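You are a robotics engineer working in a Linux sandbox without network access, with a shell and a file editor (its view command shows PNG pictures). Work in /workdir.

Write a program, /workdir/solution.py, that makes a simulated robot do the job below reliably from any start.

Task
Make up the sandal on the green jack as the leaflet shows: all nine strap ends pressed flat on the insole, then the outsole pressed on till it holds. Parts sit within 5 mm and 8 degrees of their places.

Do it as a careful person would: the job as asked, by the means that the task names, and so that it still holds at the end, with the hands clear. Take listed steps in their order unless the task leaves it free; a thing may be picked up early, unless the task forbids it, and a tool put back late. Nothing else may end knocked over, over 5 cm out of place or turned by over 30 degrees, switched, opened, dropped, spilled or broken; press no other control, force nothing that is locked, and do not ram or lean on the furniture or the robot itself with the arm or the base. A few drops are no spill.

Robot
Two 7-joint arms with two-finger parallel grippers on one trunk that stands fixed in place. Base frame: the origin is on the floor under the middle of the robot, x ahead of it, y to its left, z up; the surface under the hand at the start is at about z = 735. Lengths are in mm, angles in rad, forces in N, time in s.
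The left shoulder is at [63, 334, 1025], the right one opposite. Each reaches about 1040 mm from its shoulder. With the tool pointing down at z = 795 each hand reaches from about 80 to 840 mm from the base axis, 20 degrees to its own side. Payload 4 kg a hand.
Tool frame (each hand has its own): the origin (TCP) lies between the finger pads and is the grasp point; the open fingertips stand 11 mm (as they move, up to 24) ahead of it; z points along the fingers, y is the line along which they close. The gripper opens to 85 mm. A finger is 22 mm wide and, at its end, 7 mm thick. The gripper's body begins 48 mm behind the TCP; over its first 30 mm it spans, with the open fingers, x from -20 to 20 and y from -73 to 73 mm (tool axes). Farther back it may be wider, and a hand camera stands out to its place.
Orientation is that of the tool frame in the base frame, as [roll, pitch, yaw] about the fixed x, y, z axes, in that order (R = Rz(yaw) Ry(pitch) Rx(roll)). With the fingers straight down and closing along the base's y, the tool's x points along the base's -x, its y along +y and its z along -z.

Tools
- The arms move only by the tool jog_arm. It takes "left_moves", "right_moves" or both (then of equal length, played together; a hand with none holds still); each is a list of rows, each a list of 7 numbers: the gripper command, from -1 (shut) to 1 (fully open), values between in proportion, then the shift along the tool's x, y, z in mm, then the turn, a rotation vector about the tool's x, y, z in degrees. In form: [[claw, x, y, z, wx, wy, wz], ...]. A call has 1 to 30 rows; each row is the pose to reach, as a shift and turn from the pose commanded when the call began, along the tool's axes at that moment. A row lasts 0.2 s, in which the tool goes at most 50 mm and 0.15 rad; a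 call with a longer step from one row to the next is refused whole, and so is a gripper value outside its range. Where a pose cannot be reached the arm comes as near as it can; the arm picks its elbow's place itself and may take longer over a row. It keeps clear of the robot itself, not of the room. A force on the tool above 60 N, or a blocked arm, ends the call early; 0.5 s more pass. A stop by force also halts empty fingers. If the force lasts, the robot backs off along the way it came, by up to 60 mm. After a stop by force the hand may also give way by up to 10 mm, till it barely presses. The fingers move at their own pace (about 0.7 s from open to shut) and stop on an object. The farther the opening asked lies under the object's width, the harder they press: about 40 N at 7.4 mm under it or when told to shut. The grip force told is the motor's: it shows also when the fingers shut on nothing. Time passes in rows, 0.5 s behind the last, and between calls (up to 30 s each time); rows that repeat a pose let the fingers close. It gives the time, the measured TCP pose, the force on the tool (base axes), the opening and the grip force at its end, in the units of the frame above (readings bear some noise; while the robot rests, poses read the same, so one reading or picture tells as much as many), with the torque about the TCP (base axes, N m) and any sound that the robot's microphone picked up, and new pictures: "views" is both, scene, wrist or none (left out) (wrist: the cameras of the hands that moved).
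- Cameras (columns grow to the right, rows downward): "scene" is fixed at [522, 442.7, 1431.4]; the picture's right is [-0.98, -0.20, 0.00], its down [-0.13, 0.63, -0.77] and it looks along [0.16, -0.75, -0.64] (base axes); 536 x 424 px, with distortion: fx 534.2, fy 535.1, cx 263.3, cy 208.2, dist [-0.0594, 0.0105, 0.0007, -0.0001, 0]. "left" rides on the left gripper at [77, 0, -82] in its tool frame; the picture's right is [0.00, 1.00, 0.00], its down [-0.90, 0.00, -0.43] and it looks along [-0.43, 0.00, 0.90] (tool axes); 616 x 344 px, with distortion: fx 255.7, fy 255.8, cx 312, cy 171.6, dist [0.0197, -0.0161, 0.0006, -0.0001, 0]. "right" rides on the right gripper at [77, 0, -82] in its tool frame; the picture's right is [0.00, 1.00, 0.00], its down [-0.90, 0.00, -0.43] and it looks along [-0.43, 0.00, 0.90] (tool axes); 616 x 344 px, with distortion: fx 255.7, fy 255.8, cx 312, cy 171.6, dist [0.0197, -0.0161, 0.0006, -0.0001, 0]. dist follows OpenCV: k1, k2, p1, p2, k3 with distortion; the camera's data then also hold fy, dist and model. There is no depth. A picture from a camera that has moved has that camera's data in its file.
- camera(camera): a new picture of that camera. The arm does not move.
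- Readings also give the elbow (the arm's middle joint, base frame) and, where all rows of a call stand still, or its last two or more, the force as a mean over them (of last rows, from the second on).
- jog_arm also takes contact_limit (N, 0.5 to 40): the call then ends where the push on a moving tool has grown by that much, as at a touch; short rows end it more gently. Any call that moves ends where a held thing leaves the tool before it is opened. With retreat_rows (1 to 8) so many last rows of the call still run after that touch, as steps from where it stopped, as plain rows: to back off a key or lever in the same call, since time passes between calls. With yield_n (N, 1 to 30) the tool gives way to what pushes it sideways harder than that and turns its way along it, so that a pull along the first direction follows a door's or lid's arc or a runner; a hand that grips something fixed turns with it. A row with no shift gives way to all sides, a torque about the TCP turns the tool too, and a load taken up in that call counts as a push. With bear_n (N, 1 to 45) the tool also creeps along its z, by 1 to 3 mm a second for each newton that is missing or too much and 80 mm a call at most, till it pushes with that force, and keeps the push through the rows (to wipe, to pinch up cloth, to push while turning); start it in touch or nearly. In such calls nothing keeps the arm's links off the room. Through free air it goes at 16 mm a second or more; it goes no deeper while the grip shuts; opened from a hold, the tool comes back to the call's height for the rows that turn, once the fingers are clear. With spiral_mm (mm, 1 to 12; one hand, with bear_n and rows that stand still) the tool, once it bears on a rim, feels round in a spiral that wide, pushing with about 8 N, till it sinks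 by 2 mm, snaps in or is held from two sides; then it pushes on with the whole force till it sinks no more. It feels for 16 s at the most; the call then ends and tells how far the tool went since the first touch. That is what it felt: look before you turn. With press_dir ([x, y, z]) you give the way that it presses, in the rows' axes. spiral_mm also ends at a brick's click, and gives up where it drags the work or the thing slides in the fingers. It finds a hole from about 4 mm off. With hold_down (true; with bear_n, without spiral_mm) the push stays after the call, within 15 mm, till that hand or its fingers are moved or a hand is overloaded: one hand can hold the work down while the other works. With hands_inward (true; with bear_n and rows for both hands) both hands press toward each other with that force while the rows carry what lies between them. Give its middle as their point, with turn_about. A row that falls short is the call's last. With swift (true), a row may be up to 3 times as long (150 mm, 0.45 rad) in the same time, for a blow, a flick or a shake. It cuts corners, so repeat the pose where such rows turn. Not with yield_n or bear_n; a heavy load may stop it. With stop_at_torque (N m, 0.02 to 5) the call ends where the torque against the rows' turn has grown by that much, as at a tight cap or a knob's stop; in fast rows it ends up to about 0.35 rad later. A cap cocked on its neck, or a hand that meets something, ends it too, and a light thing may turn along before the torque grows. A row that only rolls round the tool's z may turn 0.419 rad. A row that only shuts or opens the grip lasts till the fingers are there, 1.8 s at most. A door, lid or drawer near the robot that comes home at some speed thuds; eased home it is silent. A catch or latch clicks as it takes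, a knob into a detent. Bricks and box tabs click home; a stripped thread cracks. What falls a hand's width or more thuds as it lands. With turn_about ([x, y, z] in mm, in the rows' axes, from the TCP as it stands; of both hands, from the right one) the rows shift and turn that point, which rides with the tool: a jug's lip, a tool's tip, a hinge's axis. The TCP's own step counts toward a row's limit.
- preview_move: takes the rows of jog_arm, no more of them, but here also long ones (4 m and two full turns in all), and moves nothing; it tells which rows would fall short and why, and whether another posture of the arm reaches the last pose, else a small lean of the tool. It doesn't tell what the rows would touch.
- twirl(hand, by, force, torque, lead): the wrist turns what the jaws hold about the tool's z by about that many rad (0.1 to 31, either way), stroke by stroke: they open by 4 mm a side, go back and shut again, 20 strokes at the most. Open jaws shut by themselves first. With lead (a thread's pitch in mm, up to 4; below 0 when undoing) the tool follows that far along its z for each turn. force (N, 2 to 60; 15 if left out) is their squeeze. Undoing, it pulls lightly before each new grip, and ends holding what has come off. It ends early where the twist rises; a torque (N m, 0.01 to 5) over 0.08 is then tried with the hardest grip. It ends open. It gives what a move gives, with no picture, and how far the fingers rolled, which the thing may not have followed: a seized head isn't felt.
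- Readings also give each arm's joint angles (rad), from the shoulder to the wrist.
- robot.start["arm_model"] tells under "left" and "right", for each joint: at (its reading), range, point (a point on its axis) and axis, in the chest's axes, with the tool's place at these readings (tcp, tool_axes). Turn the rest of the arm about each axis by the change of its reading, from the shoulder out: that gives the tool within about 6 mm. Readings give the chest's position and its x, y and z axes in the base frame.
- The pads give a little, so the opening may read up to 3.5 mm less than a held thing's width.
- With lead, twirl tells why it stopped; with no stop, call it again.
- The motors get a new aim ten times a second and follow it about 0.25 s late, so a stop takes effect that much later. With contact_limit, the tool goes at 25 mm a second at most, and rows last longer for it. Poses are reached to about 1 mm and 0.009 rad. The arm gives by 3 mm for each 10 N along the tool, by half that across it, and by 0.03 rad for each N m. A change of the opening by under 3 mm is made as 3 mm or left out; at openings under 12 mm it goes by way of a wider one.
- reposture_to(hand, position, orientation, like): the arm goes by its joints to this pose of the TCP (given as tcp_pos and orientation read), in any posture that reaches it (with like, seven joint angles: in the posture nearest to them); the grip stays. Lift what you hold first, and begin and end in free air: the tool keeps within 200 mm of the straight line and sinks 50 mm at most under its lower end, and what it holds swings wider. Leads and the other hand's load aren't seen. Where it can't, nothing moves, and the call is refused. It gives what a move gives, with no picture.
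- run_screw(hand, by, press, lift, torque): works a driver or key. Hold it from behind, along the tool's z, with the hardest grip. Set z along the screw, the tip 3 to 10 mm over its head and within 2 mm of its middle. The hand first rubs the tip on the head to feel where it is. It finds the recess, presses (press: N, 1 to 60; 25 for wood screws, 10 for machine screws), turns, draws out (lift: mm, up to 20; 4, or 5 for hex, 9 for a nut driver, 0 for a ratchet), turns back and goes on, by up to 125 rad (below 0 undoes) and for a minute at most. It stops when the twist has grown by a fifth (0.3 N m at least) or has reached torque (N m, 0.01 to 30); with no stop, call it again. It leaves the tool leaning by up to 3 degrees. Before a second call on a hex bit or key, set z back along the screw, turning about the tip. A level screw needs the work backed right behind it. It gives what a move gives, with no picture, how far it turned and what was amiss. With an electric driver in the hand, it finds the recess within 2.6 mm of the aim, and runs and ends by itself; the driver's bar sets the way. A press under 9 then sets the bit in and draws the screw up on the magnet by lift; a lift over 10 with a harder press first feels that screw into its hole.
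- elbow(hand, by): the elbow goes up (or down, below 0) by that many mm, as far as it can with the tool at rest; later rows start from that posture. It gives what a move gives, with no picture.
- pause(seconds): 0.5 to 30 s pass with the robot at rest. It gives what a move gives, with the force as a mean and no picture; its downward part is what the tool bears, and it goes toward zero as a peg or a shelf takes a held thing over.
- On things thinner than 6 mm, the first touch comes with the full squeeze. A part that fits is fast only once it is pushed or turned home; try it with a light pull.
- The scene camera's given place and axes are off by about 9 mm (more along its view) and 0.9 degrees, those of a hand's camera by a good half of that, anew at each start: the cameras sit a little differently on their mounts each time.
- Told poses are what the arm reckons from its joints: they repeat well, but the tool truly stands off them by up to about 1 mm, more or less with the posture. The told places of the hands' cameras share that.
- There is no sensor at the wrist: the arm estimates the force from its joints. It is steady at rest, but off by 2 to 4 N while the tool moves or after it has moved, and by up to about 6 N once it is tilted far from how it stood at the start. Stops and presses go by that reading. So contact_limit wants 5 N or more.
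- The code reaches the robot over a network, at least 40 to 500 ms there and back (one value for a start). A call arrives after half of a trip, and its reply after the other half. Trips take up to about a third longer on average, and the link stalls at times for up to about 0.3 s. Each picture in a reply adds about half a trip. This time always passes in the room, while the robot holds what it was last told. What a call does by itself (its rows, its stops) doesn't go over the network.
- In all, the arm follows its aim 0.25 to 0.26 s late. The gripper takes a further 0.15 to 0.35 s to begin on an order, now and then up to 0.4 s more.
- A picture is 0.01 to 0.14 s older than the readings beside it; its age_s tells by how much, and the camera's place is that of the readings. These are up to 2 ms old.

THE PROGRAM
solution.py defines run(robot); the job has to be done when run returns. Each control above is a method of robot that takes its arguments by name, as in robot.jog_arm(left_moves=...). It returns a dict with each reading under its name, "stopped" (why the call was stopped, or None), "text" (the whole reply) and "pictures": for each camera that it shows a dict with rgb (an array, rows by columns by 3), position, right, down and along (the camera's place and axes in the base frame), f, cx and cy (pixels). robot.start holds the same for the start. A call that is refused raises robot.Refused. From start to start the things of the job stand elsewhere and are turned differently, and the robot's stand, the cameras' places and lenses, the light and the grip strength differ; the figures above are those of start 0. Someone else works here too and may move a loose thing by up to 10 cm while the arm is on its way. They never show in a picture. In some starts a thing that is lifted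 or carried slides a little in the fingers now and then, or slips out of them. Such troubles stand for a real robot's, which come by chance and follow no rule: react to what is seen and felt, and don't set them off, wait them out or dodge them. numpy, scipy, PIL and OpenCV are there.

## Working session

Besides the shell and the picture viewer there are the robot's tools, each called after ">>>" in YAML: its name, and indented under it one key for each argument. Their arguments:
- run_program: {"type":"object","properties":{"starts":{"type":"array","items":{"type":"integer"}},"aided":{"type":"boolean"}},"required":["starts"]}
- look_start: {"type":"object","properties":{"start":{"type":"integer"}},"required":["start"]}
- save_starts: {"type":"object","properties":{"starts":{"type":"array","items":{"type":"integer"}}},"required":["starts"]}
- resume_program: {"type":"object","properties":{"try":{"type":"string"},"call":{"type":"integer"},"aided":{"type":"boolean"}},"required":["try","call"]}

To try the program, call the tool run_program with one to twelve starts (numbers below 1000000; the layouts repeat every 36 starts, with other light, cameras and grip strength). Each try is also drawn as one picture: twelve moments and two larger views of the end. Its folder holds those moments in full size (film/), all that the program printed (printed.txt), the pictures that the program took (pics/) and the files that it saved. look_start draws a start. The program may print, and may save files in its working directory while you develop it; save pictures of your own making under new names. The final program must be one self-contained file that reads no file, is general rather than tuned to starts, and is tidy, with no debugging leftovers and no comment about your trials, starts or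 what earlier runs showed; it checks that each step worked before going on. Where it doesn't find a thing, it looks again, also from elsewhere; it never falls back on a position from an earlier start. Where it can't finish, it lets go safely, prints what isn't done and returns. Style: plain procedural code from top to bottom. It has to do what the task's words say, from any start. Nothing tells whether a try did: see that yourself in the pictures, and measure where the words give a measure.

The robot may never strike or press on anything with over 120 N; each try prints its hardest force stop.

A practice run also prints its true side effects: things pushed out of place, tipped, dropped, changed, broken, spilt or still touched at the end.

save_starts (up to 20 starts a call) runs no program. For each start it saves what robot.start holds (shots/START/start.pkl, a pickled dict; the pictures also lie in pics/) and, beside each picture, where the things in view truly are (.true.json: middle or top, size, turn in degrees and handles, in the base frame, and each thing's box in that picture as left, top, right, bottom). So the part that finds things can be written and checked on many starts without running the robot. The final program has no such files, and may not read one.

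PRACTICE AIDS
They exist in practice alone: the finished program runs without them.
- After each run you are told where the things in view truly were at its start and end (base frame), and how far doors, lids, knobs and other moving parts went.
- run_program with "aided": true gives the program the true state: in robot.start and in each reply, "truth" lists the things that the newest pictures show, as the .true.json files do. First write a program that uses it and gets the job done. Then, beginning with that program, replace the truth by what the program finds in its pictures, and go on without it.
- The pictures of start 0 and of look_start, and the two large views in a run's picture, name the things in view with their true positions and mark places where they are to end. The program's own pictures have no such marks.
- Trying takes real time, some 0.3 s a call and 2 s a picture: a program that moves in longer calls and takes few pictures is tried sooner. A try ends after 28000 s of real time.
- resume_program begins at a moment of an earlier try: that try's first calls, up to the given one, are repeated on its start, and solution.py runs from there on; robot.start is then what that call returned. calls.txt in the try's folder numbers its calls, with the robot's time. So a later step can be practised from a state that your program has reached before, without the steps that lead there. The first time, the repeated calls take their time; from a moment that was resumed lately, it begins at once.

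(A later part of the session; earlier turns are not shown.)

>>> run_program:
  starts: [5016,5017,5018,5019,5020,5021,5022,5023,5024,5025,5026,5027]

```text
start 5016: the program ran to its end; ended at 1203 s after 634 calls; force stops 0; side effects: none; picture: runs/057_start5016/film.png
truly, at the start (base frame, mm): moulded upper middle [460.0, 81.0, 770.0], turned 75.0 degrees; drilled last middle [598.0, -244.0, 786.0], turned -15.0 degrees; cemented insole middle [768.0, -270.0, 749.0], turned -64.0 degrees; filled outsole middle [742.0, -22.0, 742.0], turned -68.0 degrees; ninth strap end middle [434.0, 95.0, 822.0], turned to 125.0 degrees (shut 0.0, open 125.0); eighth strap end middle [495.0, 74.0, 816.0], turned to 125.0 degrees (shut 0.0, open 125.0); first strap end middle [436.0, 124.0, 799.0], turned to 125.0 degrees (shut 0.0, open 125.0); second strap end middle [441.0, 141.0, 785.0], turned to 125.0 degrees (shut 0.0, open 125.0); seventh strap end middle [507.0, 106.0, 788.0], turned to 125.0 degrees (shut 0.0, open 125.0); third strap end middle [450.0, 159.0, 770.0], turned to 125.0 degrees (shut 0.0, open 125.0); sixth strap end middle [508.0, 126.0, 774.0], turned to 125.0 degrees (shut 0.0, open 125.0); peg block middle [576.0, -239.0, 753.0], turned -15.0 degrees; fifth strap end middle [499.0, 147.0, 762.0], turned to 125.0 degrees (shut 0.0, open 125.0); fourth strap end middle [477.0, 166.0, 756.0], turned to 125.0 degrees (shut 0.0, open 125.0); left footbed middle [603.0, -418.0, 750.0], turned 3.0 degrees; rib rest middle [602.0, -418.0, 741.0], turned 3.0 degrees
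truly, at the end (base frame, mm): moulded upper middle [624.0, -118.0, 819.0], turned 4.0 degrees; drilled last middle [622.0, -116.0, 816.0], turned 4.0 degrees; cemented insole middle [622.0, -117.0, 850.0], turned 4.0 degrees; filled outsole middle [622.0, -117.0, 860.0], turned 2.0 degrees; left tread sole middle [608.0, -518.0, 742.0], turned 3.0 degrees; polishing cloth middle [555.0, 319.0, 755.0], its own corners [[527.0, 436.0, 738.0], [552.0, 336.0, 736.0], [651.0, 217.0, 736.0], [507.0, 357.0, 748.0]], 20% lying open; left footbed middle [603.0, -418.0, 750.0], turned 3.0 degrees; wax stick middle [679.0, 527.0, 764.0], turned -87.0 degrees; peg block middle [534.0, -232.0, 753.0], turned -11.0 degrees
truly, parts that move: ninth strap end turns from 0 (shut) to 125 (open) degrees: 125 at the start, -0.4 to 125 on the way, 0.2 at the end; eighth strap end turns from 0 (shut) to 125 (open) degrees: 125 at the start, -0.6 to 125 on the way, 0.2 at the end; first strap end turns from 0 (shut) to 125 (open) degrees: 125 at the start, -0.5 to 125 on the way, 0.2 at the end; second strap end turns from 0 (shut) to 125 (open) degrees: 125 at the start, -0.4 to 125 on the way, 0.2 at the end; seventh strap end turns from 0 (shut) to 125 (open) degrees: 125 at the start, -0.5 to 125 on the way, 0.2 at the end; third strap end turns from 0 (shut) to 125 (open) degrees: 125 at the start, -0.3 to 125 on the way, 0.2 at the end; sixth strap end turns from 0 (shut) to 125 (open) degrees: 125 at the start, -0.5 to 125 on the way, 0.2 at the end; fifth strap end turns from 0 (shut) to 125 (open) degrees: 125 at the start, -0.4 to 125 on the way, 0.2 at the end
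The sandal is made up.

start 5017: the program ran to its end; ended at 528 s after 297 calls; force stops 0; side effects: none; picture: runs/057_start5017/film.png
truly, at the start (base frame, mm): moulded upper middle [543.0, -110.0, 781.0], turned -51.0 degrees; drilled last middle [495.0, -293.0, 786.0], turned -1.0 degrees; cemented insole middle [686.0, -417.0, 749.0], turned -63.0 degrees; filled outsole middle [765.0, -127.0, 742.0], turned -70.0 degrees; eighth strap end middle [503.0, -109.0, 823.0], turned to 125.0 degrees (shut 0.0, open 125.0); ninth strap end middle [553.0, -69.0, 823.0], turned to 125.0 degrees (shut 0.0, open 125.0); first strap end middle [580.0, -94.0, 822.0], turned to 125.0 degrees (shut 0.0, open 125.0); second strap end middle [594.0, -112.0, 822.0], turned to 125.0 degrees (shut 0.0, open 125.0); third strap end middle [606.0, -135.0, 822.0], turned to 125.0 degrees (shut 0.0, open 125.0); fourth strap end middle [599.0, -164.0, 822.0], turned to 125.0 degrees (shut 0.0, open 125.0); peg block middle [472.0, -293.0, 753.0], turned -1.0 degrees; toe rest middle [602.0, -127.0, 753.0], turned -14.0 degrees; polishing cloth middle [667.0, 191.0, 755.0], its own corners [[664.0, 311.0, 738.0], [668.0, 209.0, 736.0], [739.0, 71.0, 736.0], [627.0, 238.0, 748.0]], 20% lying open; left footbed middle [558.0, -540.0, 750.0], turned -9.0 degrees
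truly, at the end (base frame, mm): moulded upper middle [642.0, -252.0, 819.0], turned -9.0 degrees; drilled last middle [641.0, -249.0, 816.0], turned -9.0 degrees; cemented insole middle [640.0, -250.0, 850.0], turned -9.0 degrees; filled outsole middle [640.0, -250.0, 860.0], turned -10.0 degrees; left footbed middle [558.0, -540.0, 750.0], turned -9.0 degrees; rib rest middle [558.0, -540.0, 741.0], turned -9.0 degrees; left tread sole middle [542.0, -639.0, 742.0], turned -9.0 degrees; peg block middle [472.0, -293.0, 753.0], turned -1.0 degrees; small punch middle [576.0, 744.0, 765.0], turned -99.0 degrees; ninth strap end middle [619.0, -229.0, 854.0], turned to 0.2 degrees (shut 0.0, open 125.0); small punch middle [620.0, 737.0, 765.0], turned -99.0 degrees; left toe strap middle [687.0, -556.0, 759.0], turned -9.0 degrees
truly, parts that move: eighth strap end turns from 0 (shut) to 125 (open) degrees: 125 at the start, -0.5 to 126.4 on the way, 0.2 at the end; ninth strap end turns from 0 (shut) to 125 (open) degrees: 125 at the start, -0.5 to 125 on the way, 0.2 at the end; first strap end turns from 0 (shut) to 125 (open) degrees: 125 at the start, -0.7 to 125 on the way, 0.2 at the end; second strap end turns from 0 (shut) to 125 (open) degrees: 125 at the start, -0.5 to 125 on the way, 0.2 at the end; third strap end turns from 0 (shut) to 125 (open) degrees: 125 at the start, -0.5 to 125 on the way, 0.2 at the end; fourth strap end turns from 0 (shut) to 125 (open) degrees: 125 at the start, -0.7 to 125 on the way, 0.2 at the end; sixth strap end turns from 0 (shut) to 125 (open) degrees: 125 at the start, -0.6 to 125 on the way, 0.2 at the end; fifth strap end turns from 0 (shut) to 125 (open) degrees: 125 at the start, -0.6 to 125 on the way, 0.2 at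 the end
The sandal is made up.

start 5018: the program ran to its end; ended at 592 s after 330 calls; force stops 0; side effects: none; picture: runs/057_start5018/film.png
truly, at the start (base frame, mm): moulded upper middle [602.0, 31.0, 769.0], turned -58.0 degrees; drilled last middle [609.0, -250.0, 786.0], turned 25.0 degrees; cemented insole middle [778.0, -308.0, 749.0], turned -86.0 degrees; filled outsole middle [770.0, -2.0, 742.0], turned -92.0 degrees; eighth strap end middle [562.0, 38.0, 811.0], turned to 125.0 degrees (shut 0.0, open 125.0); ninth strap end middle [617.0, 71.0, 811.0], turned to 125.0 degrees (shut 0.0, open 125.0); seventh strap end middle [581.0, -2.0, 810.0], turned to 125.0 degrees (shut 0.0, open 125.0); sixth strap end middle [598.0, -20.0, 810.0], turned to 125.0 degrees (shut 0.0, open 125.0); first strap end middle [640.0, 43.0, 810.0], turned to 125.0 degrees (shut 0.0, open 125.0); second strap end middle [652.0, 23.0, 810.0], turned to 125.0 degrees (shut 0.0, open 125.0); fifth strap end middle [620.0, -31.0, 810.0], turned to 125.0 degrees (shut 0.0, open 125.0); peg block middle [589.0, -260.0, 753.0], turned 25.0 degrees; third strap end middle [661.0, 0.0, 810.0], turned to 125.0 degrees (shut 0.0, open 125.0); fourth strap end middle [650.0, -29.0, 810.0], turned to 125.0 degrees (shut 0.0, open 125.0); polishing cloth middle [569.0, 283.0, 755.0], its own corners [[540.0, 400.0, 738.0], [567.0, 301.0, 736.0], [667.0, 182.0, 736.0], [521.0, 320.0, 748.0]], 20% lying open; toe rest middle [612.0, -50.0, 753.0], turned -2.0 degrees
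truly, at the end (base frame, mm): moulded upper middle [643.0, -154.0, 819.0], turned 4.0 degrees; drilled last middle [641.0, -151.0, 816.0], turned 4.0 degrees; filled outsole middle [641.0, -154.0, 860.0], turned 5.0 degrees; left footbed middle [624.0, -454.0, 750.0], turned 3.0 degrees; rib rest middle [624.0, -453.0, 741.0], turned 3.0 degrees; left tread sole middle [630.0, -553.0, 742.0], turned 3.0 degrees; polishing cloth middle [569.0, 283.0, 755.0], its own corners [[540.0, 400.0, 738.0], [567.0, 301.0, 736.0], [667.0, 182.0, 736.0], [521.0, 320.0, 748.0]], 20% lying open
truly, parts that move: eighth strap end turns from 0 (shut) to 125 (open) degrees: 125 at the start, -0 to 125.2 on the way, 0.2 at the end; ninth strap end turns from 0 (shut) to 125 (open) degrees: 125 at the start, -0.4 to 125 on the way, 0.2 at the end; seventh strap end turns from 0 (shut) to 125 (open) degrees: 125 at the start, -0.4 to 125 on the way, 0.2 at the end; sixth strap end turns from 0 (shut) to 125 (open) degrees: 125 at the start, -0.4 to 125 on the way, 0.2 at the end; first strap end turns from 0 (shut) to 125 (open) degrees: 125 at the start, -0.7 to 125 on the way, 0.2 at the end; second strap end turns from 0 (shut) to 125 (open) degrees: 125 at the start, -0.4 to 125 on the way, 0.2 at the end; fifth strap end turns from 0 (shut) to 125 (open) degrees: 125 at the start, -0.5 to 125 on the way, 0.2 at the end; third strap end turns from 0 (shut) to 125 (open) degrees: 125 at the start, -0.3 to 125 on the way, 0.2 at the end
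The sandal is made up.

start 5019: the program ran to its end; ended at 654 s after 320 calls; force stops 0; side effects: none; picture: runs/057_start5019/film.png
truly, at the start (base frame, mm): moulded upper middle [608.0, -50.0, 771.0], turned -19.0 degrees; drilled last middle [642.0, -295.0, 786.0], turned 21.0 degrees; cemented insole middle [778.0, -237.0, 749.0], turned -88.0 degrees; filled outsole middle [754.0, 0.0, 742.0], turned -89.0 degrees; cream jar middle [682.0, 572.0, 755.0], turned 93.0 degrees; wax stick middle [685.0, 502.0, 764.0], turned -87.0 degrees; medium punch middle [447.0, 822.0, 765.0], turned -87.0 degrees; small punch middle [403.0, 820.0, 765.0], turned -87.0 degrees; shoe brush middle [678.0, 672.0, 752.0], turned -87.0 degrees; small punch middle [359.0, 818.0, 765.0], turned -87.0 degrees; punch rack middle [380.0, 839.0, 746.0], turned -87.0 degrees; peg block middle [620.0, -304.0, 753.0], turned 21.0 degrees; polishing cloth middle [560.0, 295.0, 755.0], its own corners [[533.0, 412.0, 738.0], [557.0, 312.0, 736.0], [656.0, 192.0, 736.0], [512.0, 333.0, 748.0]], 20% lying open; left footbed middle [603.0, -443.0, 750.0], turned 3.0 degrees; rib rest middle [602.0, -443.0, 741.0], turned 3.0 degrees; eighth strap end middle [583.0, -86.0, 808.0], turned to 125.0 degrees (shut 0.0, open 125.0)
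truly, at the end (base frame, mm): moulded upper middle [626.0, -143.0, 819.0], turned 2.0 degrees; drilled last middle [625.0, -141.0, 816.0], turned 3.0 degrees; cemented insole middle [624.0, -140.0, 850.0], turned 2.0 degrees; filled outsole middle [624.0, -140.0, 860.0], turned 3.0 degrees; left footbed middle [603.0, -443.0, 750.0], turned 3.0 degrees; rib rest middle [602.0, -443.0, 741.0], turned 3.0 degrees; left tread sole middle [607.0, -543.0, 742.0], turned 3.0 degrees; polishing cloth middle [560.0, 295.0, 755.0], its own corners [[533.0, 412.0, 738.0], [557.0, 312.0, 736.0], [656.0, 192.0, 736.0], [512.0, 333.0, 748.0]], 20% lying open; wax stick middle [685.0, 502.0, 764.0], turned -87.0 degrees; cream jar middle [682.0, 572.0, 755.0], turned 93.0 degrees; peg block middle [620.0, -304.0, 753.0], turned 21.0 degrees
truly, parts that move: eighth strap end turns from 0 (shut) to 125 (open) degrees: 125 at the start, -1.2 to 125 on the way, 0.2 at the end; sixth strap end turns from 0 (shut) to 125 (open) degrees: 125 at the start, -0.7 to 138.1 on the way, 0.2 at the end; seventh strap end turns from 0 (shut) to 125 (open) degrees: 124.9 at the start, -0.6 to 124.9 on the way, 0.2 at the end; fifth strap end turns from 0 (shut) to 125 (open) degrees: 121.9 at the start, -0.6 to 139.9 on the way, 0.2 at the end; third strap end turns from 0 (shut) to 125 (open) degrees: 125 at the start, -0.3 to 125 on the way, 0.2 at the end; fourth strap end turns from 0 (shut) to 125 (open) degrees: 125 at the start, -0.8 to 125 on the way, 0.2 at the end; second strap end turns from 0 (shut) to 125 (open) degrees: 125 at the start, -0.5 to 125 on the way, 0.2 at the end; first strap end turns from 0 (shut) to 125 (open) degrees: 125 at the start, -0.6 to 125 on the way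, 0.2 at the end
The sandal is made up.

start 5020: the program ran to its end; ended at 752 s after 380 calls; force stops 0; side effects: none; picture: runs/057_start5020/film.png
truly, at the start (base frame, mm): moulded upper middle [490.0, 148.0, 763.0], turned -129.0 degrees; drilled last middle [529.0, -234.0, 786.0], turned 31.0 degrees; cemented insole middle [770.0, -109.0, 749.0], turned -71.0 degrees; filled outsole middle [774.0, 69.0, 742.0], turned -80.0 degrees; first strap end middle [462.0, 148.0, 812.0], turned to 125.0 degrees (shut 0.0, open 125.0); second strap end middle [448.0, 130.0, 809.0], turned to 125.0 degrees (shut 0.0, open 125.0); ninth strap end middle [483.0, 178.0, 814.0], turned to 125.0 degrees (shut 0.0, open 125.0); third strap end middle [431.0, 113.0, 801.0], turned to 125.0 degrees (shut 0.0, open 125.0); fourth strap end middle [414.0, 107.0, 776.0], turned to 125.0 degrees (shut 0.0, open 125.0); peg block middle [510.0, -246.0, 753.0], turned 31.0 degrees; fifth strap end middle [417.0, 128.0, 754.0], turned to 125.0 degrees (shut 0.0, open 125.0); eighth strap end middle [468.0, 202.0, 756.0], turned to 125.0 degrees (shut 0.0, open 125.0); sixth strap end middle [427.0, 149.0, 745.0], turned to 125.0 degrees (shut 0.0, open 125.0); seventh strap end middle [441.0, 169.0, 745.0], turned to 125.0 degrees (shut 0.0, open 125.0); left footbed middle [623.0, -365.0, 750.0], turned 8.0 degrees; rib rest middle [623.0, -365.0, 741.0], turned 8.0 degrees
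truly, at the end (base frame, mm): moulded upper middle [619.0, -65.0, 819.0], turned 8.0 degrees; filled outsole middle [616.0, -63.0, 860.0], turned 7.0 degrees; polishing cloth middle [514.0, 366.0, 755.0], its own corners [[476.0, 480.0, 738.0], [510.0, 383.0, 736.0], [618.0, 272.0, 736.0], [462.0, 399.0, 748.0]], 20% lying open; left tread sole middle [637.0, -464.0, 742.0], turned 8.0 degrees; peg block middle [510.0, -246.0, 753.0], turned 31.0 degrees; left footbed middle [623.0, -365.0, 750.0], turned 8.0 degrees; rib rest middle [623.0, -365.0, 741.0], turned 8.0 degrees
truly, parts that move: first strap end turns from 0 (shut) to 125 (open) degrees: 125 at the start, -0.6 to 125 on the way, 0.2 at the end; second strap end turns from 0 (shut) to 125 (open) degrees: 125 at the start, -0.1 to 125 on the way, 0.2 at the end; ninth strap end turns from 0 (shut) to 125 (open) degrees: 125 at the start, 0.2 to 125 on the way, 0.2 at the end; third strap end turns from 0 (shut) to 125 (open) degrees: 125 at the start, -0.4 to 125 on the way, 0.2 at the end; fourth strap end turns from 0 (shut) to 125 (open) degrees: 125 at the start, -0.4 to 125 on the way, 0.2 at the end; fifth strap end turns from 0 (shut) to 125 (open) degrees: 125 at the start, -0.6 to 125 on the way, 0.2 at the end; eighth strap end turns from 0 (shut) to 125 (open) degrees: 125 at the start, -0.7 to 125 on the way, 0.2 at the end; sixth strap end turns from 0 (shut) to 125 (open) degrees: 125 at the start, -0.8 to 125 on the way, 0.2 at the end
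The sandal is made up.

start 5021: the program ran to its end; ended at 676 s after 348 calls; force stops 0; side effects: none; picture: runs/057_start5021/film.png
truly, at the start (base frame, mm): moulded upper middle [472.0, 57.0, 763.0], turned -119.0 degrees; drilled last middle [678.0, -267.0, 786.0], turned 10.0 degrees; cemented insole middle [799.0, -160.0, 749.0], turned -76.0 degrees; filled outsole middle [756.0, 37.0, 742.0], turned -67.0 degrees; ninth strap end middle [460.0, 86.0, 814.0], turned to 125.0 degrees (shut 0.0, open 125.0); first strap end middle [445.0, 52.0, 812.0], turned to 125.0 degrees (shut 0.0, open 125.0); second strap end middle [434.0, 32.0, 809.0], turned to 125.0 degrees (shut 0.0, open 125.0); third strap end middle [421.0, 12.0, 801.0], turned to 125.0 degrees (shut 0.0, open 125.0); eighth strap end middle [442.0, 106.0, 756.0], turned to 125.0 degrees (shut 0.0, open 125.0); fourth strap end middle [404.0, 4.0, 776.0], turned to 125.0 degrees (shut 0.0, open 125.0); seventh strap end middle [421.0, 69.0, 745.0], turned to 125.0 degrees (shut 0.0, open 125.0); fifth strap end middle [404.0, 24.0, 754.0], turned to 125.0 degrees (shut 0.0, open 125.0); sixth strap end middle [410.0, 47.0, 745.0], turned to 125.0 degrees (shut 0.0, open 125.0); polishing cloth middle [532.0, 327.0, 755.0], its own corners [[493.0, 441.0, 738.0], [528.0, 344.0, 736.0], [638.0, 235.0, 736.0], [480.0, 360.0, 748.0]], 20% lying open; toe rest middle [593.0, 54.0, 753.0], turned 43.0 degrees; peg block middle [655.0, -272.0, 753.0], turned 10.0 degrees
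truly, at the end (base frame, mm): moulded upper middle [643.0, -102.0, 819.0], turned 9.0 degrees; drilled last middle [641.0, -99.0, 816.0], turned 9.0 degrees; cemented insole middle [642.0, -99.0, 850.0], turned 9.0 degrees; filled outsole middle [642.0, -100.0, 860.0], turned 10.0 degrees; polishing cloth middle [532.0, 327.0, 755.0], its own corners [[493.0, 441.0, 738.0], [528.0, 344.0, 736.0], [638.0, 235.0, 736.0], [480.0, 360.0, 748.0]], 20% lying open; wax stick middle [635.0, 546.0, 764.0], turned -81.0 degrees; cream jar middle [625.0, 615.0, 755.0], turned 99.0 degrees; small punch middle [277.0, 826.0, 765.0], turned -81.0 degrees; small punch middle [321.0, 833.0, 765.0], turned -81.0 degrees; medium punch middle [364.0, 839.0, 765.0], turned -81.0 degrees; shoe brush middle [610.0, 714.0, 752.0], turned -81.0 degrees; left footbed middle [652.0, -402.0, 750.0], turned 9.0 degrees; rib rest middle [651.0, -402.0, 741.0], turned 9.0 degrees; punch rack middle [296.0, 849.0, 746.0], turned -81.0 degrees
truly, parts that move: ninth strap end turns from 0 (shut) to 125 (open) degrees: 125 at the start, -0.1 to 125 on the way, 0.2 at the end; first strap end turns from 0 (shut) to 125 (open) degrees: 125 at the start, -0.6 to 125 on the way, 0.2 at the end; second strap end turns from 0 (shut) to 125 (open) degrees: 125 at the start, -0.5 to 125 on the way, 0.2 at the end; third strap end turns from 0 (shut) to 125 (open) degrees: 125 at the start, -0.5 to 125 on the way, 0.2 at the end; eighth strap end turns from 0 (shut) to 125 (open) degrees: 125 at the start, -0.8 to 125 on the way, 0.2 at the end; fourth strap end turns from 0 (shut) to 125 (open) degrees: 125 at the start, -0.5 to 125 on the way, 0.2 at the end; seventh strap end turns from 0 (shut)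 to 125 (open) degrees: 125 at the start, -0.6 to 125 on the way, 0.2 at the end; fifth strap end turns from 0 (shut) to 125 (open) degrees: 125 at the start, -0.5 to 125 on the way, 0.2 at the end
The sandal is made up.

start 5022: the program ran to its end; ended at 585 s after 329 calls; force stops 0; side effects: none; picture: runs/057_start5022/film.png
truly, at the start (base frame, mm): moulded upper middle [546.0, 17.0, 781.0], turned 129.0 degrees; drilled last middle [595.0, -274.0, 786.0], turned 23.0 degrees; cemented insole middle [737.0, -319.0, 749.0], turned -107.0 degrees; filled outsole middle [738.0, -38.0, 742.0], turned -81.0 degrees; fourth strap end middle [490.0, 71.0, 822.0], turned to 125.0 degrees (shut 0.0, open 125.0); third strap end middle [483.0, 41.0, 822.0], turned to 125.0 degrees (shut 0.0, open 125.0); fifth strap end middle [520.0, 76.0, 822.0], turned to 125.0 degrees (shut 0.0, open 125.0); second strap end middle [496.0, 19.0, 822.0], turned to 125.0 degrees (shut 0.0, open 125.0); sixth strap end middle [543.0, 69.0, 822.0], turned to 125.0 degrees (shut 0.0, open 125.0); first strap end middle [510.0, 1.0, 822.0], turned to 125.0 degrees (shut 0.0, open 125.0); seventh strap end middle [562.0, 53.0, 822.0], turned to 125.0 degrees (shut 0.0, open 125.0); ninth strap end middle [537.0, -24.0, 823.0], turned to 125.0 degrees (shut 0.0, open 125.0); eighth strap end middle [587.0, 16.0, 823.0], turned to 125.0 degrees (shut 0.0, open 125.0); left footbed middle [567.0, -463.0, 750.0], turned -1.0 degrees; rib rest middle [567.0, -463.0, 741.0], turned -1.0 degrees; peg block middle [574.0, -284.0, 753.0], turned 23.0 degrees
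truly, at the end (base frame, mm): moulded upper middle [606.0, -166.0, 819.0], turned -1.0 degrees; filled outsole middle [603.0, -163.0, 860.0], turned -1.0 degrees; left footbed middle [567.0, -463.0, 750.0], turned -1.0 degrees; rib rest middle [567.0, -463.0, 741.0], turned -1.0 degrees; left tread sole middle [566.0, -563.0, 742.0], turned -1.0 degrees; polishing cloth middle [564.0, 276.0, 755.0], its own corners [[543.0, 394.0, 738.0], [562.0, 293.0, 736.0], [654.0, 168.0, 736.0], [518.0, 316.0, 748.0]], 20% lying open; peg block middle [574.0, -284.0, 753.0], turned 23.0 degrees; wax stick middle [700.0, 476.0, 764.0], turned -91.0 degrees
truly, parts that move: fourth strap end turns from 0 (shut) to 125 (open) degrees: 125 at the start, -0.5 to 125 on the way, 0.2 at the end; third strap end turns from 0 (shut) to 125 (open) degrees: 125 at the start, -0.5 to 125 on the way, 0.2 at the end; fifth strap end turns from 0 (shut) to 125 (open) degrees: 125 at the start, -0.7 to 125 on the way, 0.2 at the end; second strap end turns from 0 (shut) to 125 (open) degrees: 125 at the start, -0.4 to 125 on the way, 0.2 at the end; sixth strap end turns from 0 (shut) to 125 (open) degrees: 125 at the start, -0.7 to 125 on the way, 0.2 at the end; first strap end turns from 0 (shut) to 125 (open) degrees: 125 at the start, -0.4 to 125.9 on the way, 0.2 at the end; seventh strap end turns from 0 (shut) to 125 (open) degrees: 125 at the start, -0.7 to 125 on the way, 0.2 at the end; ninth strap end turns from 0 (shut) to 125 (open) degrees: 125 at the start, -0.4 to 125 on the way, 0.2 at the end
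The sandal is made up.

start 5023: the program ran to its end; ended at 585 s after 302 calls; force stops 0; side effects: none; picture: runs/057_start5023/film.png
truly, at the start (base frame, mm): moulded upper middle [497.0, -14.0, 770.0], turned -134.0 degrees; drilled last middle [647.0, -273.0, 786.0], turned 37.0 degrees; cemented insole middle [773.0, -184.0, 749.0], turned -87.0 degrees; filled outsole middle [709.0, 69.0, 742.0], turned -89.0 degrees; eighth strap end middle [471.0, 10.0, 816.0], turned to 125.0 degrees (shut 0.0, open 125.0); ninth strap end middle [513.0, -38.0, 822.0], turned to 125.0 degrees (shut 0.0, open 125.0); toe rest middle [562.0, 90.0, 753.0], turned 18.0 degrees; seventh strap end middle [444.0, -12.0, 788.0], turned to 125.0 degrees (shut 0.0, open 125.0); polishing cloth middle [524.0, 342.0, 755.0], its own corners [[494.0, 459.0, 738.0], [521.0, 359.0, 736.0], [623.0, 242.0, 736.0], [475.0, 379.0, 748.0]], 20% lying open; first strap end middle [497.0, -62.0, 799.0], turned to 125.0 degrees (shut 0.0, open 125.0); sixth strap end middle [434.0, -29.0, 774.0], turned to 125.0 degrees (shut 0.0, open 125.0); left footbed middle [587.0, -394.0, 750.0], turned 4.0 degrees; second strap end middle [484.0, -75.0, 785.0], turned to 125.0 degrees (shut 0.0, open 125.0); rib rest middle [587.0, -394.0, 741.0], turned 4.0 degrees; peg block middle [629.0, -287.0, 753.0], turned 37.0 degrees; third strap end middle [467.0, -86.0, 770.0], turned to 125.0 degrees (shut 0.0, open 125.0)
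truly, at the end (base frame, mm): moulded upper middle [603.0, -95.0, 819.0], turned 4.0 degrees; drilled last middle [601.0, -92.0, 816.0], turned 4.0 degrees; filled outsole middle [601.0, -93.0, 860.0], turned 3.0 degrees; polishing cloth middle [524.0, 342.0, 755.0], its own corners [[494.0, 459.0, 738.0], [521.0, 359.0, 736.0], [623.0, 242.0, 736.0], [475.0, 379.0, 748.0]], 20% lying open; left tread sole middle [594.0, -494.0, 742.0], turned 4.0 degrees; left footbed middle [587.0, -394.0, 750.0], turned 4.0 degrees; rib rest middle [587.0, -394.0, 741.0], turned 4.0 degrees; wax stick middle [644.0, 552.0, 764.0], turned -86.0 degrees; cream jar middle [639.0, 622.0, 755.0], turned 94.0 degrees
truly, parts that move: eighth strap end turns from 0 (shut) to 125 (open) degrees: 125 at the start, -0.6 to 125 on the way, 0.2 at the end; ninth strap end turns from 0 (shut) to 125 (open) degrees: 125 at the start, -0 to 125.1 on the way, 0.2 at the end; seventh strap end turns from 0 (shut) to 125 (open) degrees: 125 at the start, -0.8 to 125 on the way, 0.2 at the end; first strap end turns from 0 (shut) to 125 (open) degrees: 125 at the start, -0.6 to 125 on the way, 0.2 at the end; sixth strap end turns from 0 (shut) to 125 (open) degrees: 125 at the start, -0.8 to 125 on the way, 0.2 at the end; second strap end turns from 0 (shut) to 125 (open) degrees: 125 at the start, -0.4 to 125 on the way, 0.2 at the end; third strap end turns from 0 (shut) to 125 (open) degrees: 125 at the start, -0.6 to 125 on the way, 0.2 at the end; fourth strap end turns from 0 (shut) to 125 (open) degrees: 125 at the start, -0.5 to 125 on the way, 0.2 at the end
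The sandal is made up.

start 5024: the program ran to its end; ended at 693 s after 369 calls; force stops 0; side effects: none; picture: runs/057_start5024/film.png
truly, at the start (base frame, mm): moulded upper middle [542.0, -225.0, 769.0], turned -5.0 degrees; drilled last middle [605.0, -413.0, 786.0], turned 0.0 degrees; cemented insole middle [794.0, -368.0, 749.0], turned -100.0 degrees; filled outsole middle [688.0, -447.0, 742.0], turned 78.0 degrees; ninth strap end middle [519.0, -189.0, 811.0], turned to 125.0 degrees (shut 0.0, open 125.0); first strap end middle [556.0, -188.0, 810.0], turned to 125.0 degrees (shut 0.0, open 125.0); second strap end middle [579.0, -190.0, 810.0], turned to 125.0 degrees (shut 0.0, open 125.0); eighth strap end middle [513.0, -253.0, 811.0], turned to 125.0 degrees (shut 0.0, open 125.0); third strap end middle [603.0, -196.0, 810.0], turned to 125.0 degrees (shut 0.0, open 125.0); seventh strap end middle [556.0, -261.0, 810.0], turned to 125.0 degrees (shut 0.0, open 125.0); sixth strap end middle [581.0, -259.0, 810.0], turned to 125.0 degrees (shut 0.0, open 125.0); fourth strap end middle [620.0, -222.0, 810.0], turned to 125.0 degrees (shut 0.0, open 125.0); fifth strap end middle [603.0, -247.0, 810.0], turned to 125.0 degrees (shut 0.0, open 125.0); toe rest middle [646.0, -156.0, 753.0], turned -8.0 degrees; polishing cloth middle [661.0, 134.0, 755.0], its own corners [[656.0, 254.0, 738.0], [661.0, 151.0, 736.0], [735.0, 15.0, 736.0], [620.0, 180.0, 748.0]], 20% lying open; peg block middle [582.0, -414.0, 753.0], turned 0.0 degrees
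truly, at the end (base frame, mm): moulded upper middle [644.0, -308.0, 819.0], turned -8.0 degrees; drilled last middle [642.0, -306.0, 816.0], turned -8.0 degrees; cemented insole middle [644.0, -306.0, 850.0], turned -8.0 degrees; filled outsole middle [644.0, -306.0, 860.0], turned -8.0 degrees; left footbed middle [564.0, -599.0, 750.0], turned -8.0 degrees; rib rest middle [563.0, -599.0, 741.0], turned -8.0 degrees; peg block middle [582.0, -414.0, 753.0], turned 1.0 degrees; left tread sole middle [549.0, -698.0, 742.0], turned -8.0 degrees; first strap end middle [657.0, -283.0, 854.0], turned to 0.2 degrees (shut 0.0, open 125.0)
truly, parts that move: ninth strap end turns from 0 (shut) to 125 (open) degrees: 125 at the start, -0.2 to 125 on the way, 0.2 at the end; first strap end turns from 0 (shut) to 125 (open) degrees: 125 at the start, -0.5 to 125 on the way, 0.2 at the end; second strap end turns from 0 (shut) to 125 (open) degrees: 125 at the start, -0.5 to 125 on the way, 0.2 at the end; eighth strap end turns from 0 (shut) to 125 (open) degrees: 125 at the start, -0.4 to 134.4 on the way, 0.2 at the end; third strap end turns from 0 (shut) to 125 (open) degrees: 125 at the start, -0.3 to 125 on the way, 0.2 at the end; seventh strap end turns from 0 (shut) to 125 (open) degrees: 125 at the start, -0.4 to 125 on the way, 0.2 at the end; sixth strap end turns from 0 (shut) to 125 (open) degrees: 125 at the start, -0.5 to 125 on the way, 0.2 at the end; fourth strap end turns from 0 (shut) to 125 (open) degrees: 125 at the start, -0.5 to 125 on the way, 0.2 at the end
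The sandal is made up.

start 5025: the program ran to its end; ended at 669 s after 326 calls; force stops 0; side effects: none; picture: runs/057_start5025/film.png
truly, at the start (base frame, mm): moulded upper middle [689.0, -3.0, 769.0], turned 125.0 degrees; drilled last middle [592.0, -232.0, 786.0], turned 3.0 degrees; cemented insole middle [754.0, -237.0, 749.0], turned -97.0 degrees; filled outsole middle [738.0, 45.0, 742.0], turned -79.0 degrees; fourth strap end middle [636.0, 54.0, 810.0], turned to 125.0 degrees (shut 0.0, open 125.0); third strap end middle [627.0, 25.0, 810.0], turned to 125.0 degrees (shut 0.0, open 125.0); second strap end middle [638.0, 2.0, 810.0], turned to 125.0 degrees (shut 0.0, open 125.0); fifth strap end middle [666.0, 58.0, 810.0], turned to 125.0 degrees (shut 0.0, open 125.0); toe rest middle [556.0, 52.0, 753.0], turned 11.0 degrees; peg block middle [569.0, -234.0, 753.0], turned 3.0 degrees; first strap end middle [652.0, -17.0, 810.0], turned to 125.0 degrees (shut 0.0, open 125.0); sixth strap end middle [689.0, 49.0, 810.0], turned to 125.0 degrees (shut 0.0, open 125.0); seventh strap end middle [707.0, 32.0, 810.0], turned to 125.0 degrees (shut 0.0, open 125.0); ninth strap end middle [676.0, -44.0, 811.0], turned to 125.0 degrees (shut 0.0, open 125.0); left footbed middle [620.0, -422.0, 750.0], turned 8.0 degrees; polishing cloth middle [510.0, 309.0, 755.0], its own corners [[472.0, 423.0, 738.0], [506.0, 326.0, 736.0], [615.0, 215.0, 736.0], [459.0, 342.0, 748.0]], 20% lying open
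truly, at the end (base frame, mm): moulded upper middle [615.0, -122.0, 819.0], turned 8.0 degrees; drilled last middle [613.0, -119.0, 816.0], turned 9.0 degrees; cemented insole middle [614.0, -119.0, 850.0], turned 9.0 degrees; filled outsole middle [614.0, -119.0, 860.0], turned 9.0 degrees; polishing cloth middle [510.0, 309.0, 755.0], its own corners [[472.0, 423.0, 738.0], [506.0, 326.0, 736.0], [615.0, 215.0, 736.0], [459.0, 342.0, 748.0]], 20% lying open; wax stick middle [616.0, 527.0, 764.0], turned -82.0 degrees; left footbed middle [620.0, -422.0, 750.0], turned 8.0 degrees; rib rest middle [620.0, -422.0, 741.0], turned 8.0 degrees; left tread sole middle [634.0, -521.0, 742.0], turned 8.0 degrees
truly, parts that move: fourth strap end turns from 0 (shut) to 125 (open) degrees: 125 at the start, -0.4 to 125 on the way, 0.2 at the end; third strap end turns from 0 (shut) to 125 (open) degrees: 125 at the start, -0.3 to 125 on the way, 0.2 at the end; second strap end turns from 0 (shut) to 125 (open) degrees: 125 at the start, -0.5 to 125 on the way, 0.2 at the end; fifth strap end turns from 0 (shut) to 125 (open) degrees: 125 at the start, -0.5 to 125 on the way, 0.2 at the end; first strap end turns from 0 (shut) to 125 (open) degrees: 125 at the start, -0.7 to 127.4 on the way, 0.2 at the end; sixth strap end turns from 0 (shut) to 125 (open) degrees: 125 at the start, -0.5 to 125 on the way, 0.2 at the end; seventh strap end turns from 0 (shut) to 125 (open) degrees: 125 at the start, -0.4 to 125 on the way, 0.2 at the end; ninth strap end turns from 0 (shut) to 125 (open) degrees: 125 at the start, -0.4 to 125 on the way, 0.2 at the end
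The sandal is made up.

start 5026: the program ran to its end; ended at 1267 s after 800 calls; force stops 0; side effects: none; picture: runs/057_start5026/film.png
truly, at the start (base frame, mm): moulded upper middle [600.0, 24.0, 769.0], turned -55.0 degrees; drilled last middle [613.0, -325.0, 786.0], turned -24.0 degrees; cemented insole middle [749.0, -337.0, 749.0], turned -85.0 degrees; filled outsole middle [710.0, 27.0, 742.0], turned 116.0 degrees; eighth strap end middle [560.0, 28.0, 811.0], turned to 125.0 degrees (shut 0.0, open 125.0); ninth strap end middle [613.0, 65.0, 811.0], turned to 125.0 degrees (shut 0.0, open 125.0); seventh strap end middle [581.0, -10.0, 810.0], turned to 125.0 degrees (shut 0.0, open 125.0); sixth strap end middle [599.0, -28.0, 810.0], turned to 125.0 degrees (shut 0.0, open 125.0); first strap end middle [637.0, 38.0, 810.0], turned to 125.0 degrees (shut 0.0, open 125.0); second strap end middle [651.0, 19.0, 810.0], turned to 125.0 degrees (shut 0.0, open 125.0); fifth strap end middle [622.0, -37.0, 810.0], turned to 125.0 degrees (shut 0.0, open 125.0); peg block middle [591.0, -317.0, 753.0], turned -24.0 degrees; third strap end middle [661.0, -4.0, 810.0], turned to 125.0 degrees (shut 0.0, open 125.0); fourth strap end middle [652.0, -34.0, 810.0], turned to 125.0 degrees (shut 0.0, open 125.0); polishing cloth middle [554.0, 269.0, 755.0], its own corners [[529.0, 387.0, 738.0], [552.0, 287.0, 736.0], [647.0, 164.0, 736.0], [506.0, 308.0, 748.0]], 20% lying open; toe rest middle [562.0, -60.0, 753.0], turned 12.0 degrees
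truly, at the end (base frame, mm): moulded upper middle [611.0, -171.0, 819.0], turned 2.0 degrees; drilled last middle [610.0, -168.0, 816.0], turned 2.0 degrees; cemented insole middle [611.0, -171.0, 850.0], turned 2.0 degrees; filled outsole middle [611.0, -171.0, 860.0], turned 1.0 degrees; left footbed middle [582.0, -469.0, 750.0], turned 1.0 degrees; rib rest middle [581.0, -469.0, 741.0], turned 1.0 degrees; small punch middle [364.0, 796.0, 765.0], turned -89.0 degrees; left tread sole middle [584.0, -569.0, 742.0], turned 1.0 degrees; small punch middle [408.0, 797.0, 765.0], turned -89.0 degrees; medium punch middle [452.0, 798.0, 765.0], turned -89.0 degrees; punch rack middle [385.0, 817.0, 746.0], turned -89.0 degrees; polishing cloth middle [554.0, 269.0, 755.0], its own corners [[529.0, 387.0, 738.0], [552.0, 287.0, 736.0], [647.0, 164.0, 736.0], [506.0, 308.0, 748.0]], 20% lying open; peg block middle [591.0, -317.0, 753.0], turned -23.0 degrees; wax stick middle [683.0, 474.0, 764.0], turned -89.0 degrees; cream jar middle [682.0, 544.0, 755.0], turned 91.0 degrees
truly, parts that move: eighth strap end turns from 0 (shut) to 125 (open) degrees: 125 at the start, -0.8 to 125.1 on the way, 0.2 at the end; ninth strap end turns from 0 (shut) to 125 (open) degrees: 125 at the start, -2 to 125 on the way, 0.2 at the end; seventh strap end turns from 0 (shut) to 125 (open) degrees: 125 at the start, -0.5 to 125 on the way, 0.2 at the end; sixth strap end turns from 0 (shut) to 125 (open) degrees: 125 at the start, -0.5 to 125 on the way, 0.2 at the end; first strap end turns from 0 (shut) to 125 (open) degrees: 125 at the start, -0.7 to 125 on the way, 0.2 at the end; second strap end turns from 0 (shut) to 125 (open) degrees: 125 at the start, -0.6 to 125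 on the way, 0.2 at the end; fifth strap end turns from 0 (shut) to 125 (open) degrees: 125 at the start, -0.4 to 125 on the way, 0.2 at the end; third strap end turns from 0 (shut) to 125 (open) degrees: 125 at the start, -0.3 to 125 on the way, 0.2 at the end
The sandal is made up.

start 5027: the program ran to its end; ended at 908 s after 561 calls; force stops 0; side effects: none; picture: runs/057_start5027/film.png
truly, at the start (base frame, mm): moulded upper middle [534.0, 24.0, 765.0], turned 144.0 degrees; drilled last middle [666.0, -248.0, 786.0], turned 43.0 degrees; cemented insole middle [817.0, -235.0, 749.0], turned -88.0 degrees; filled outsole middle [749.0, 11.0, 742.0], turned -81.0 degrees; first strap end middle [527.0, 53.0, 813.0], turned to 125.0 degrees (shut 0.0, open 125.0); second strap end middle [509.0, 66.0, 808.0], turned to 125.0 degrees (shut 0.0, open 125.0); ninth strap end middle [558.0, 34.0, 818.0], turned to 125.0 degrees (shut 0.0, open 125.0); third strap end middle [491.0, 81.0, 798.0], turned to 125.0 degrees (shut 0.0, open 125.0); fourth strap end middle [487.0, 98.0, 773.0], turned to 125.0 degrees (shut 0.0, open 125.0); fifth strap end middle [510.0, 96.0, 753.0], turned to 125.0 degrees (shut 0.0, open 125.0); eighth strap end middle [586.0, 49.0, 762.0], turned to 125.0 degrees (shut 0.0, open 125.0); sixth strap end middle [532.0, 87.0, 746.0], turned to 125.0 degrees (shut 0.0, open 125.0); seventh strap end middle [553.0, 74.0, 748.0], turned to 125.0 degrees (shut 0.0, open 125.0); toe rest middle [565.0, -53.0, 753.0], turned 28.0 degrees; peg block middle [650.0, -265.0, 753.0], turned 43.0 degrees; polishing cloth middle [549.0, 279.0, 755.0], its own corners [[508.0, 393.0, 738.0], [545.0, 296.0, 736.0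], [656.0, 188.0, 736.0], [497.0, 311.0, 748.0]], 20% lying open
truly, at the end (base frame, mm): moulded upper middle [666.0, -147.0, 819.0], turned 9.0 degrees; drilled last middle [664.0, -145.0, 816.0], turned 8.0 degrees; cemented insole middle [665.0, -146.0, 850.0], turned 8.0 degrees; filled outsole middle [665.0, -146.0, 860.0], turned 8.0 degrees; polishing cloth middle [549.0, 279.0, 755.0], its own corners [[508.0, 393.0, 738.0], [545.0, 296.0, 736.0], [656.0, 188.0, 736.0], [497.0, 311.0, 748.0]], 20% lying open; left footbed middle [678.0, -448.0, 750.0], turned 9.0 degrees
truly, parts that move: first strap end turns from 0 (shut) to 125 (open) degrees: 125 at the start, -0.4 to 125 on the way, 0.2 at the end; second strap end turns from 0 (shut) to 125 (open) degrees: 125 at the start, -0.6 to 125 on the way, 0.2 at the end; ninth strap end turns from 0 (shut) to 125 (open) degrees: 125 at the start, -0.3 to 125.1 on the way, 0.2 at the end; third strap end turns from 0 (shut) to 125 (open) degrees: 125 at the start, -0.5 to 125 on the way, 0.2 at the end; fourth strap end turns from 0 (shut) to 125 (open) degrees: 125 at the start, -0.4 to 125 on the way, 0.2 at the end; fifth strap end turns from 0 (shut) to 125 (open) degrees: 125 at the start, -0.6 to 125 on the way, 0.2 at the end; eighth strap end turns from 0 (shut) to 125 (open) degrees: 125 at the start, -2 to 125 on the way, 0.2 at the end; sixth strap end turns from 0 (shut) to 125 (open) degrees: 125 at the start, -0.5 to 125 on the way, 0.2 at the end
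The sandal is made up.
```

```bash
cd /workdir && cp -r p p_057 && python - <<'E'
import cv2,numpy as np
ims=[cv2.imread(f'runs/057_start{s}/film.png')[:600] for s in (5016,5026,5027)]
cv2.imwrite('v/a.png',np.vstack(ims))
E
cat resume.py; grep -A5 "^STRAPS" p/b_shapes.py
```

```text
import sys,pickle,glob,base64,zlib
r,n=sys.argv[1],int(sys.argv[2])
C=pickle.load(open(glob.glob(f'runs/{r}*/calls.pkl')[0],'rb'))
e=[e for e in C if 'pics' in e and e['n']<=n][-1]; W=e['world']
W['arm']=pickle.load(open('shots/0/start.pkl','rb'))['arm_model']
for c in C:
    if c['n']<=n:
        for h in('left','right'):
            if h+'_moves' in c['kw']: W['grip'][h]=c['kw'][h+'_moves'][-1][0]
print(f'''
import base64
def begin(robot):
    world.update(pickle.loads(base64.b64decode({base64.b64encode(pickle.dumps(W))!r})))
    world.update(robot=robot, reading=robot.start, chest=np.array([0,0,1024.8])); LOG['n']={n}
    world["shapes"] = dict(jack=jack_shape(), upper=upper_shape(), last=last_shape(), insole=insole_shape(), outsole=outsole_shape())
    world.update(grasps={{name: list(grasps(name)) for name in ORDER}}, failed={{name: [] for name in ORDER}})
    world["reading"]=robot.pause(seconds=.5)
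''')
STRAPS = [(10.1, 33.9, 90, 12.3, 14.3, 14.5), (33, 34, 87, 12.3, 14.3, 14.5), (56.9, 30, 71, 12.3, 14.3, 14.5),
          (72.7, 9.7, 0, 12.3, 14.3, 14.5), (60, -13.6, -50, 12.3, 14.3, 14.5), (40, -26.5, -65, 12.3, 14.3, 14.5),
          (17.2, -30.6, -90, 12.3, 14.3, 14.5), (-26.2, -25.3, -90, 14.4, 17.7, -13), (-26.1, 28, 90, 14.4, 17.7, -13)]


def line(a, b, spacing=3.0):
```

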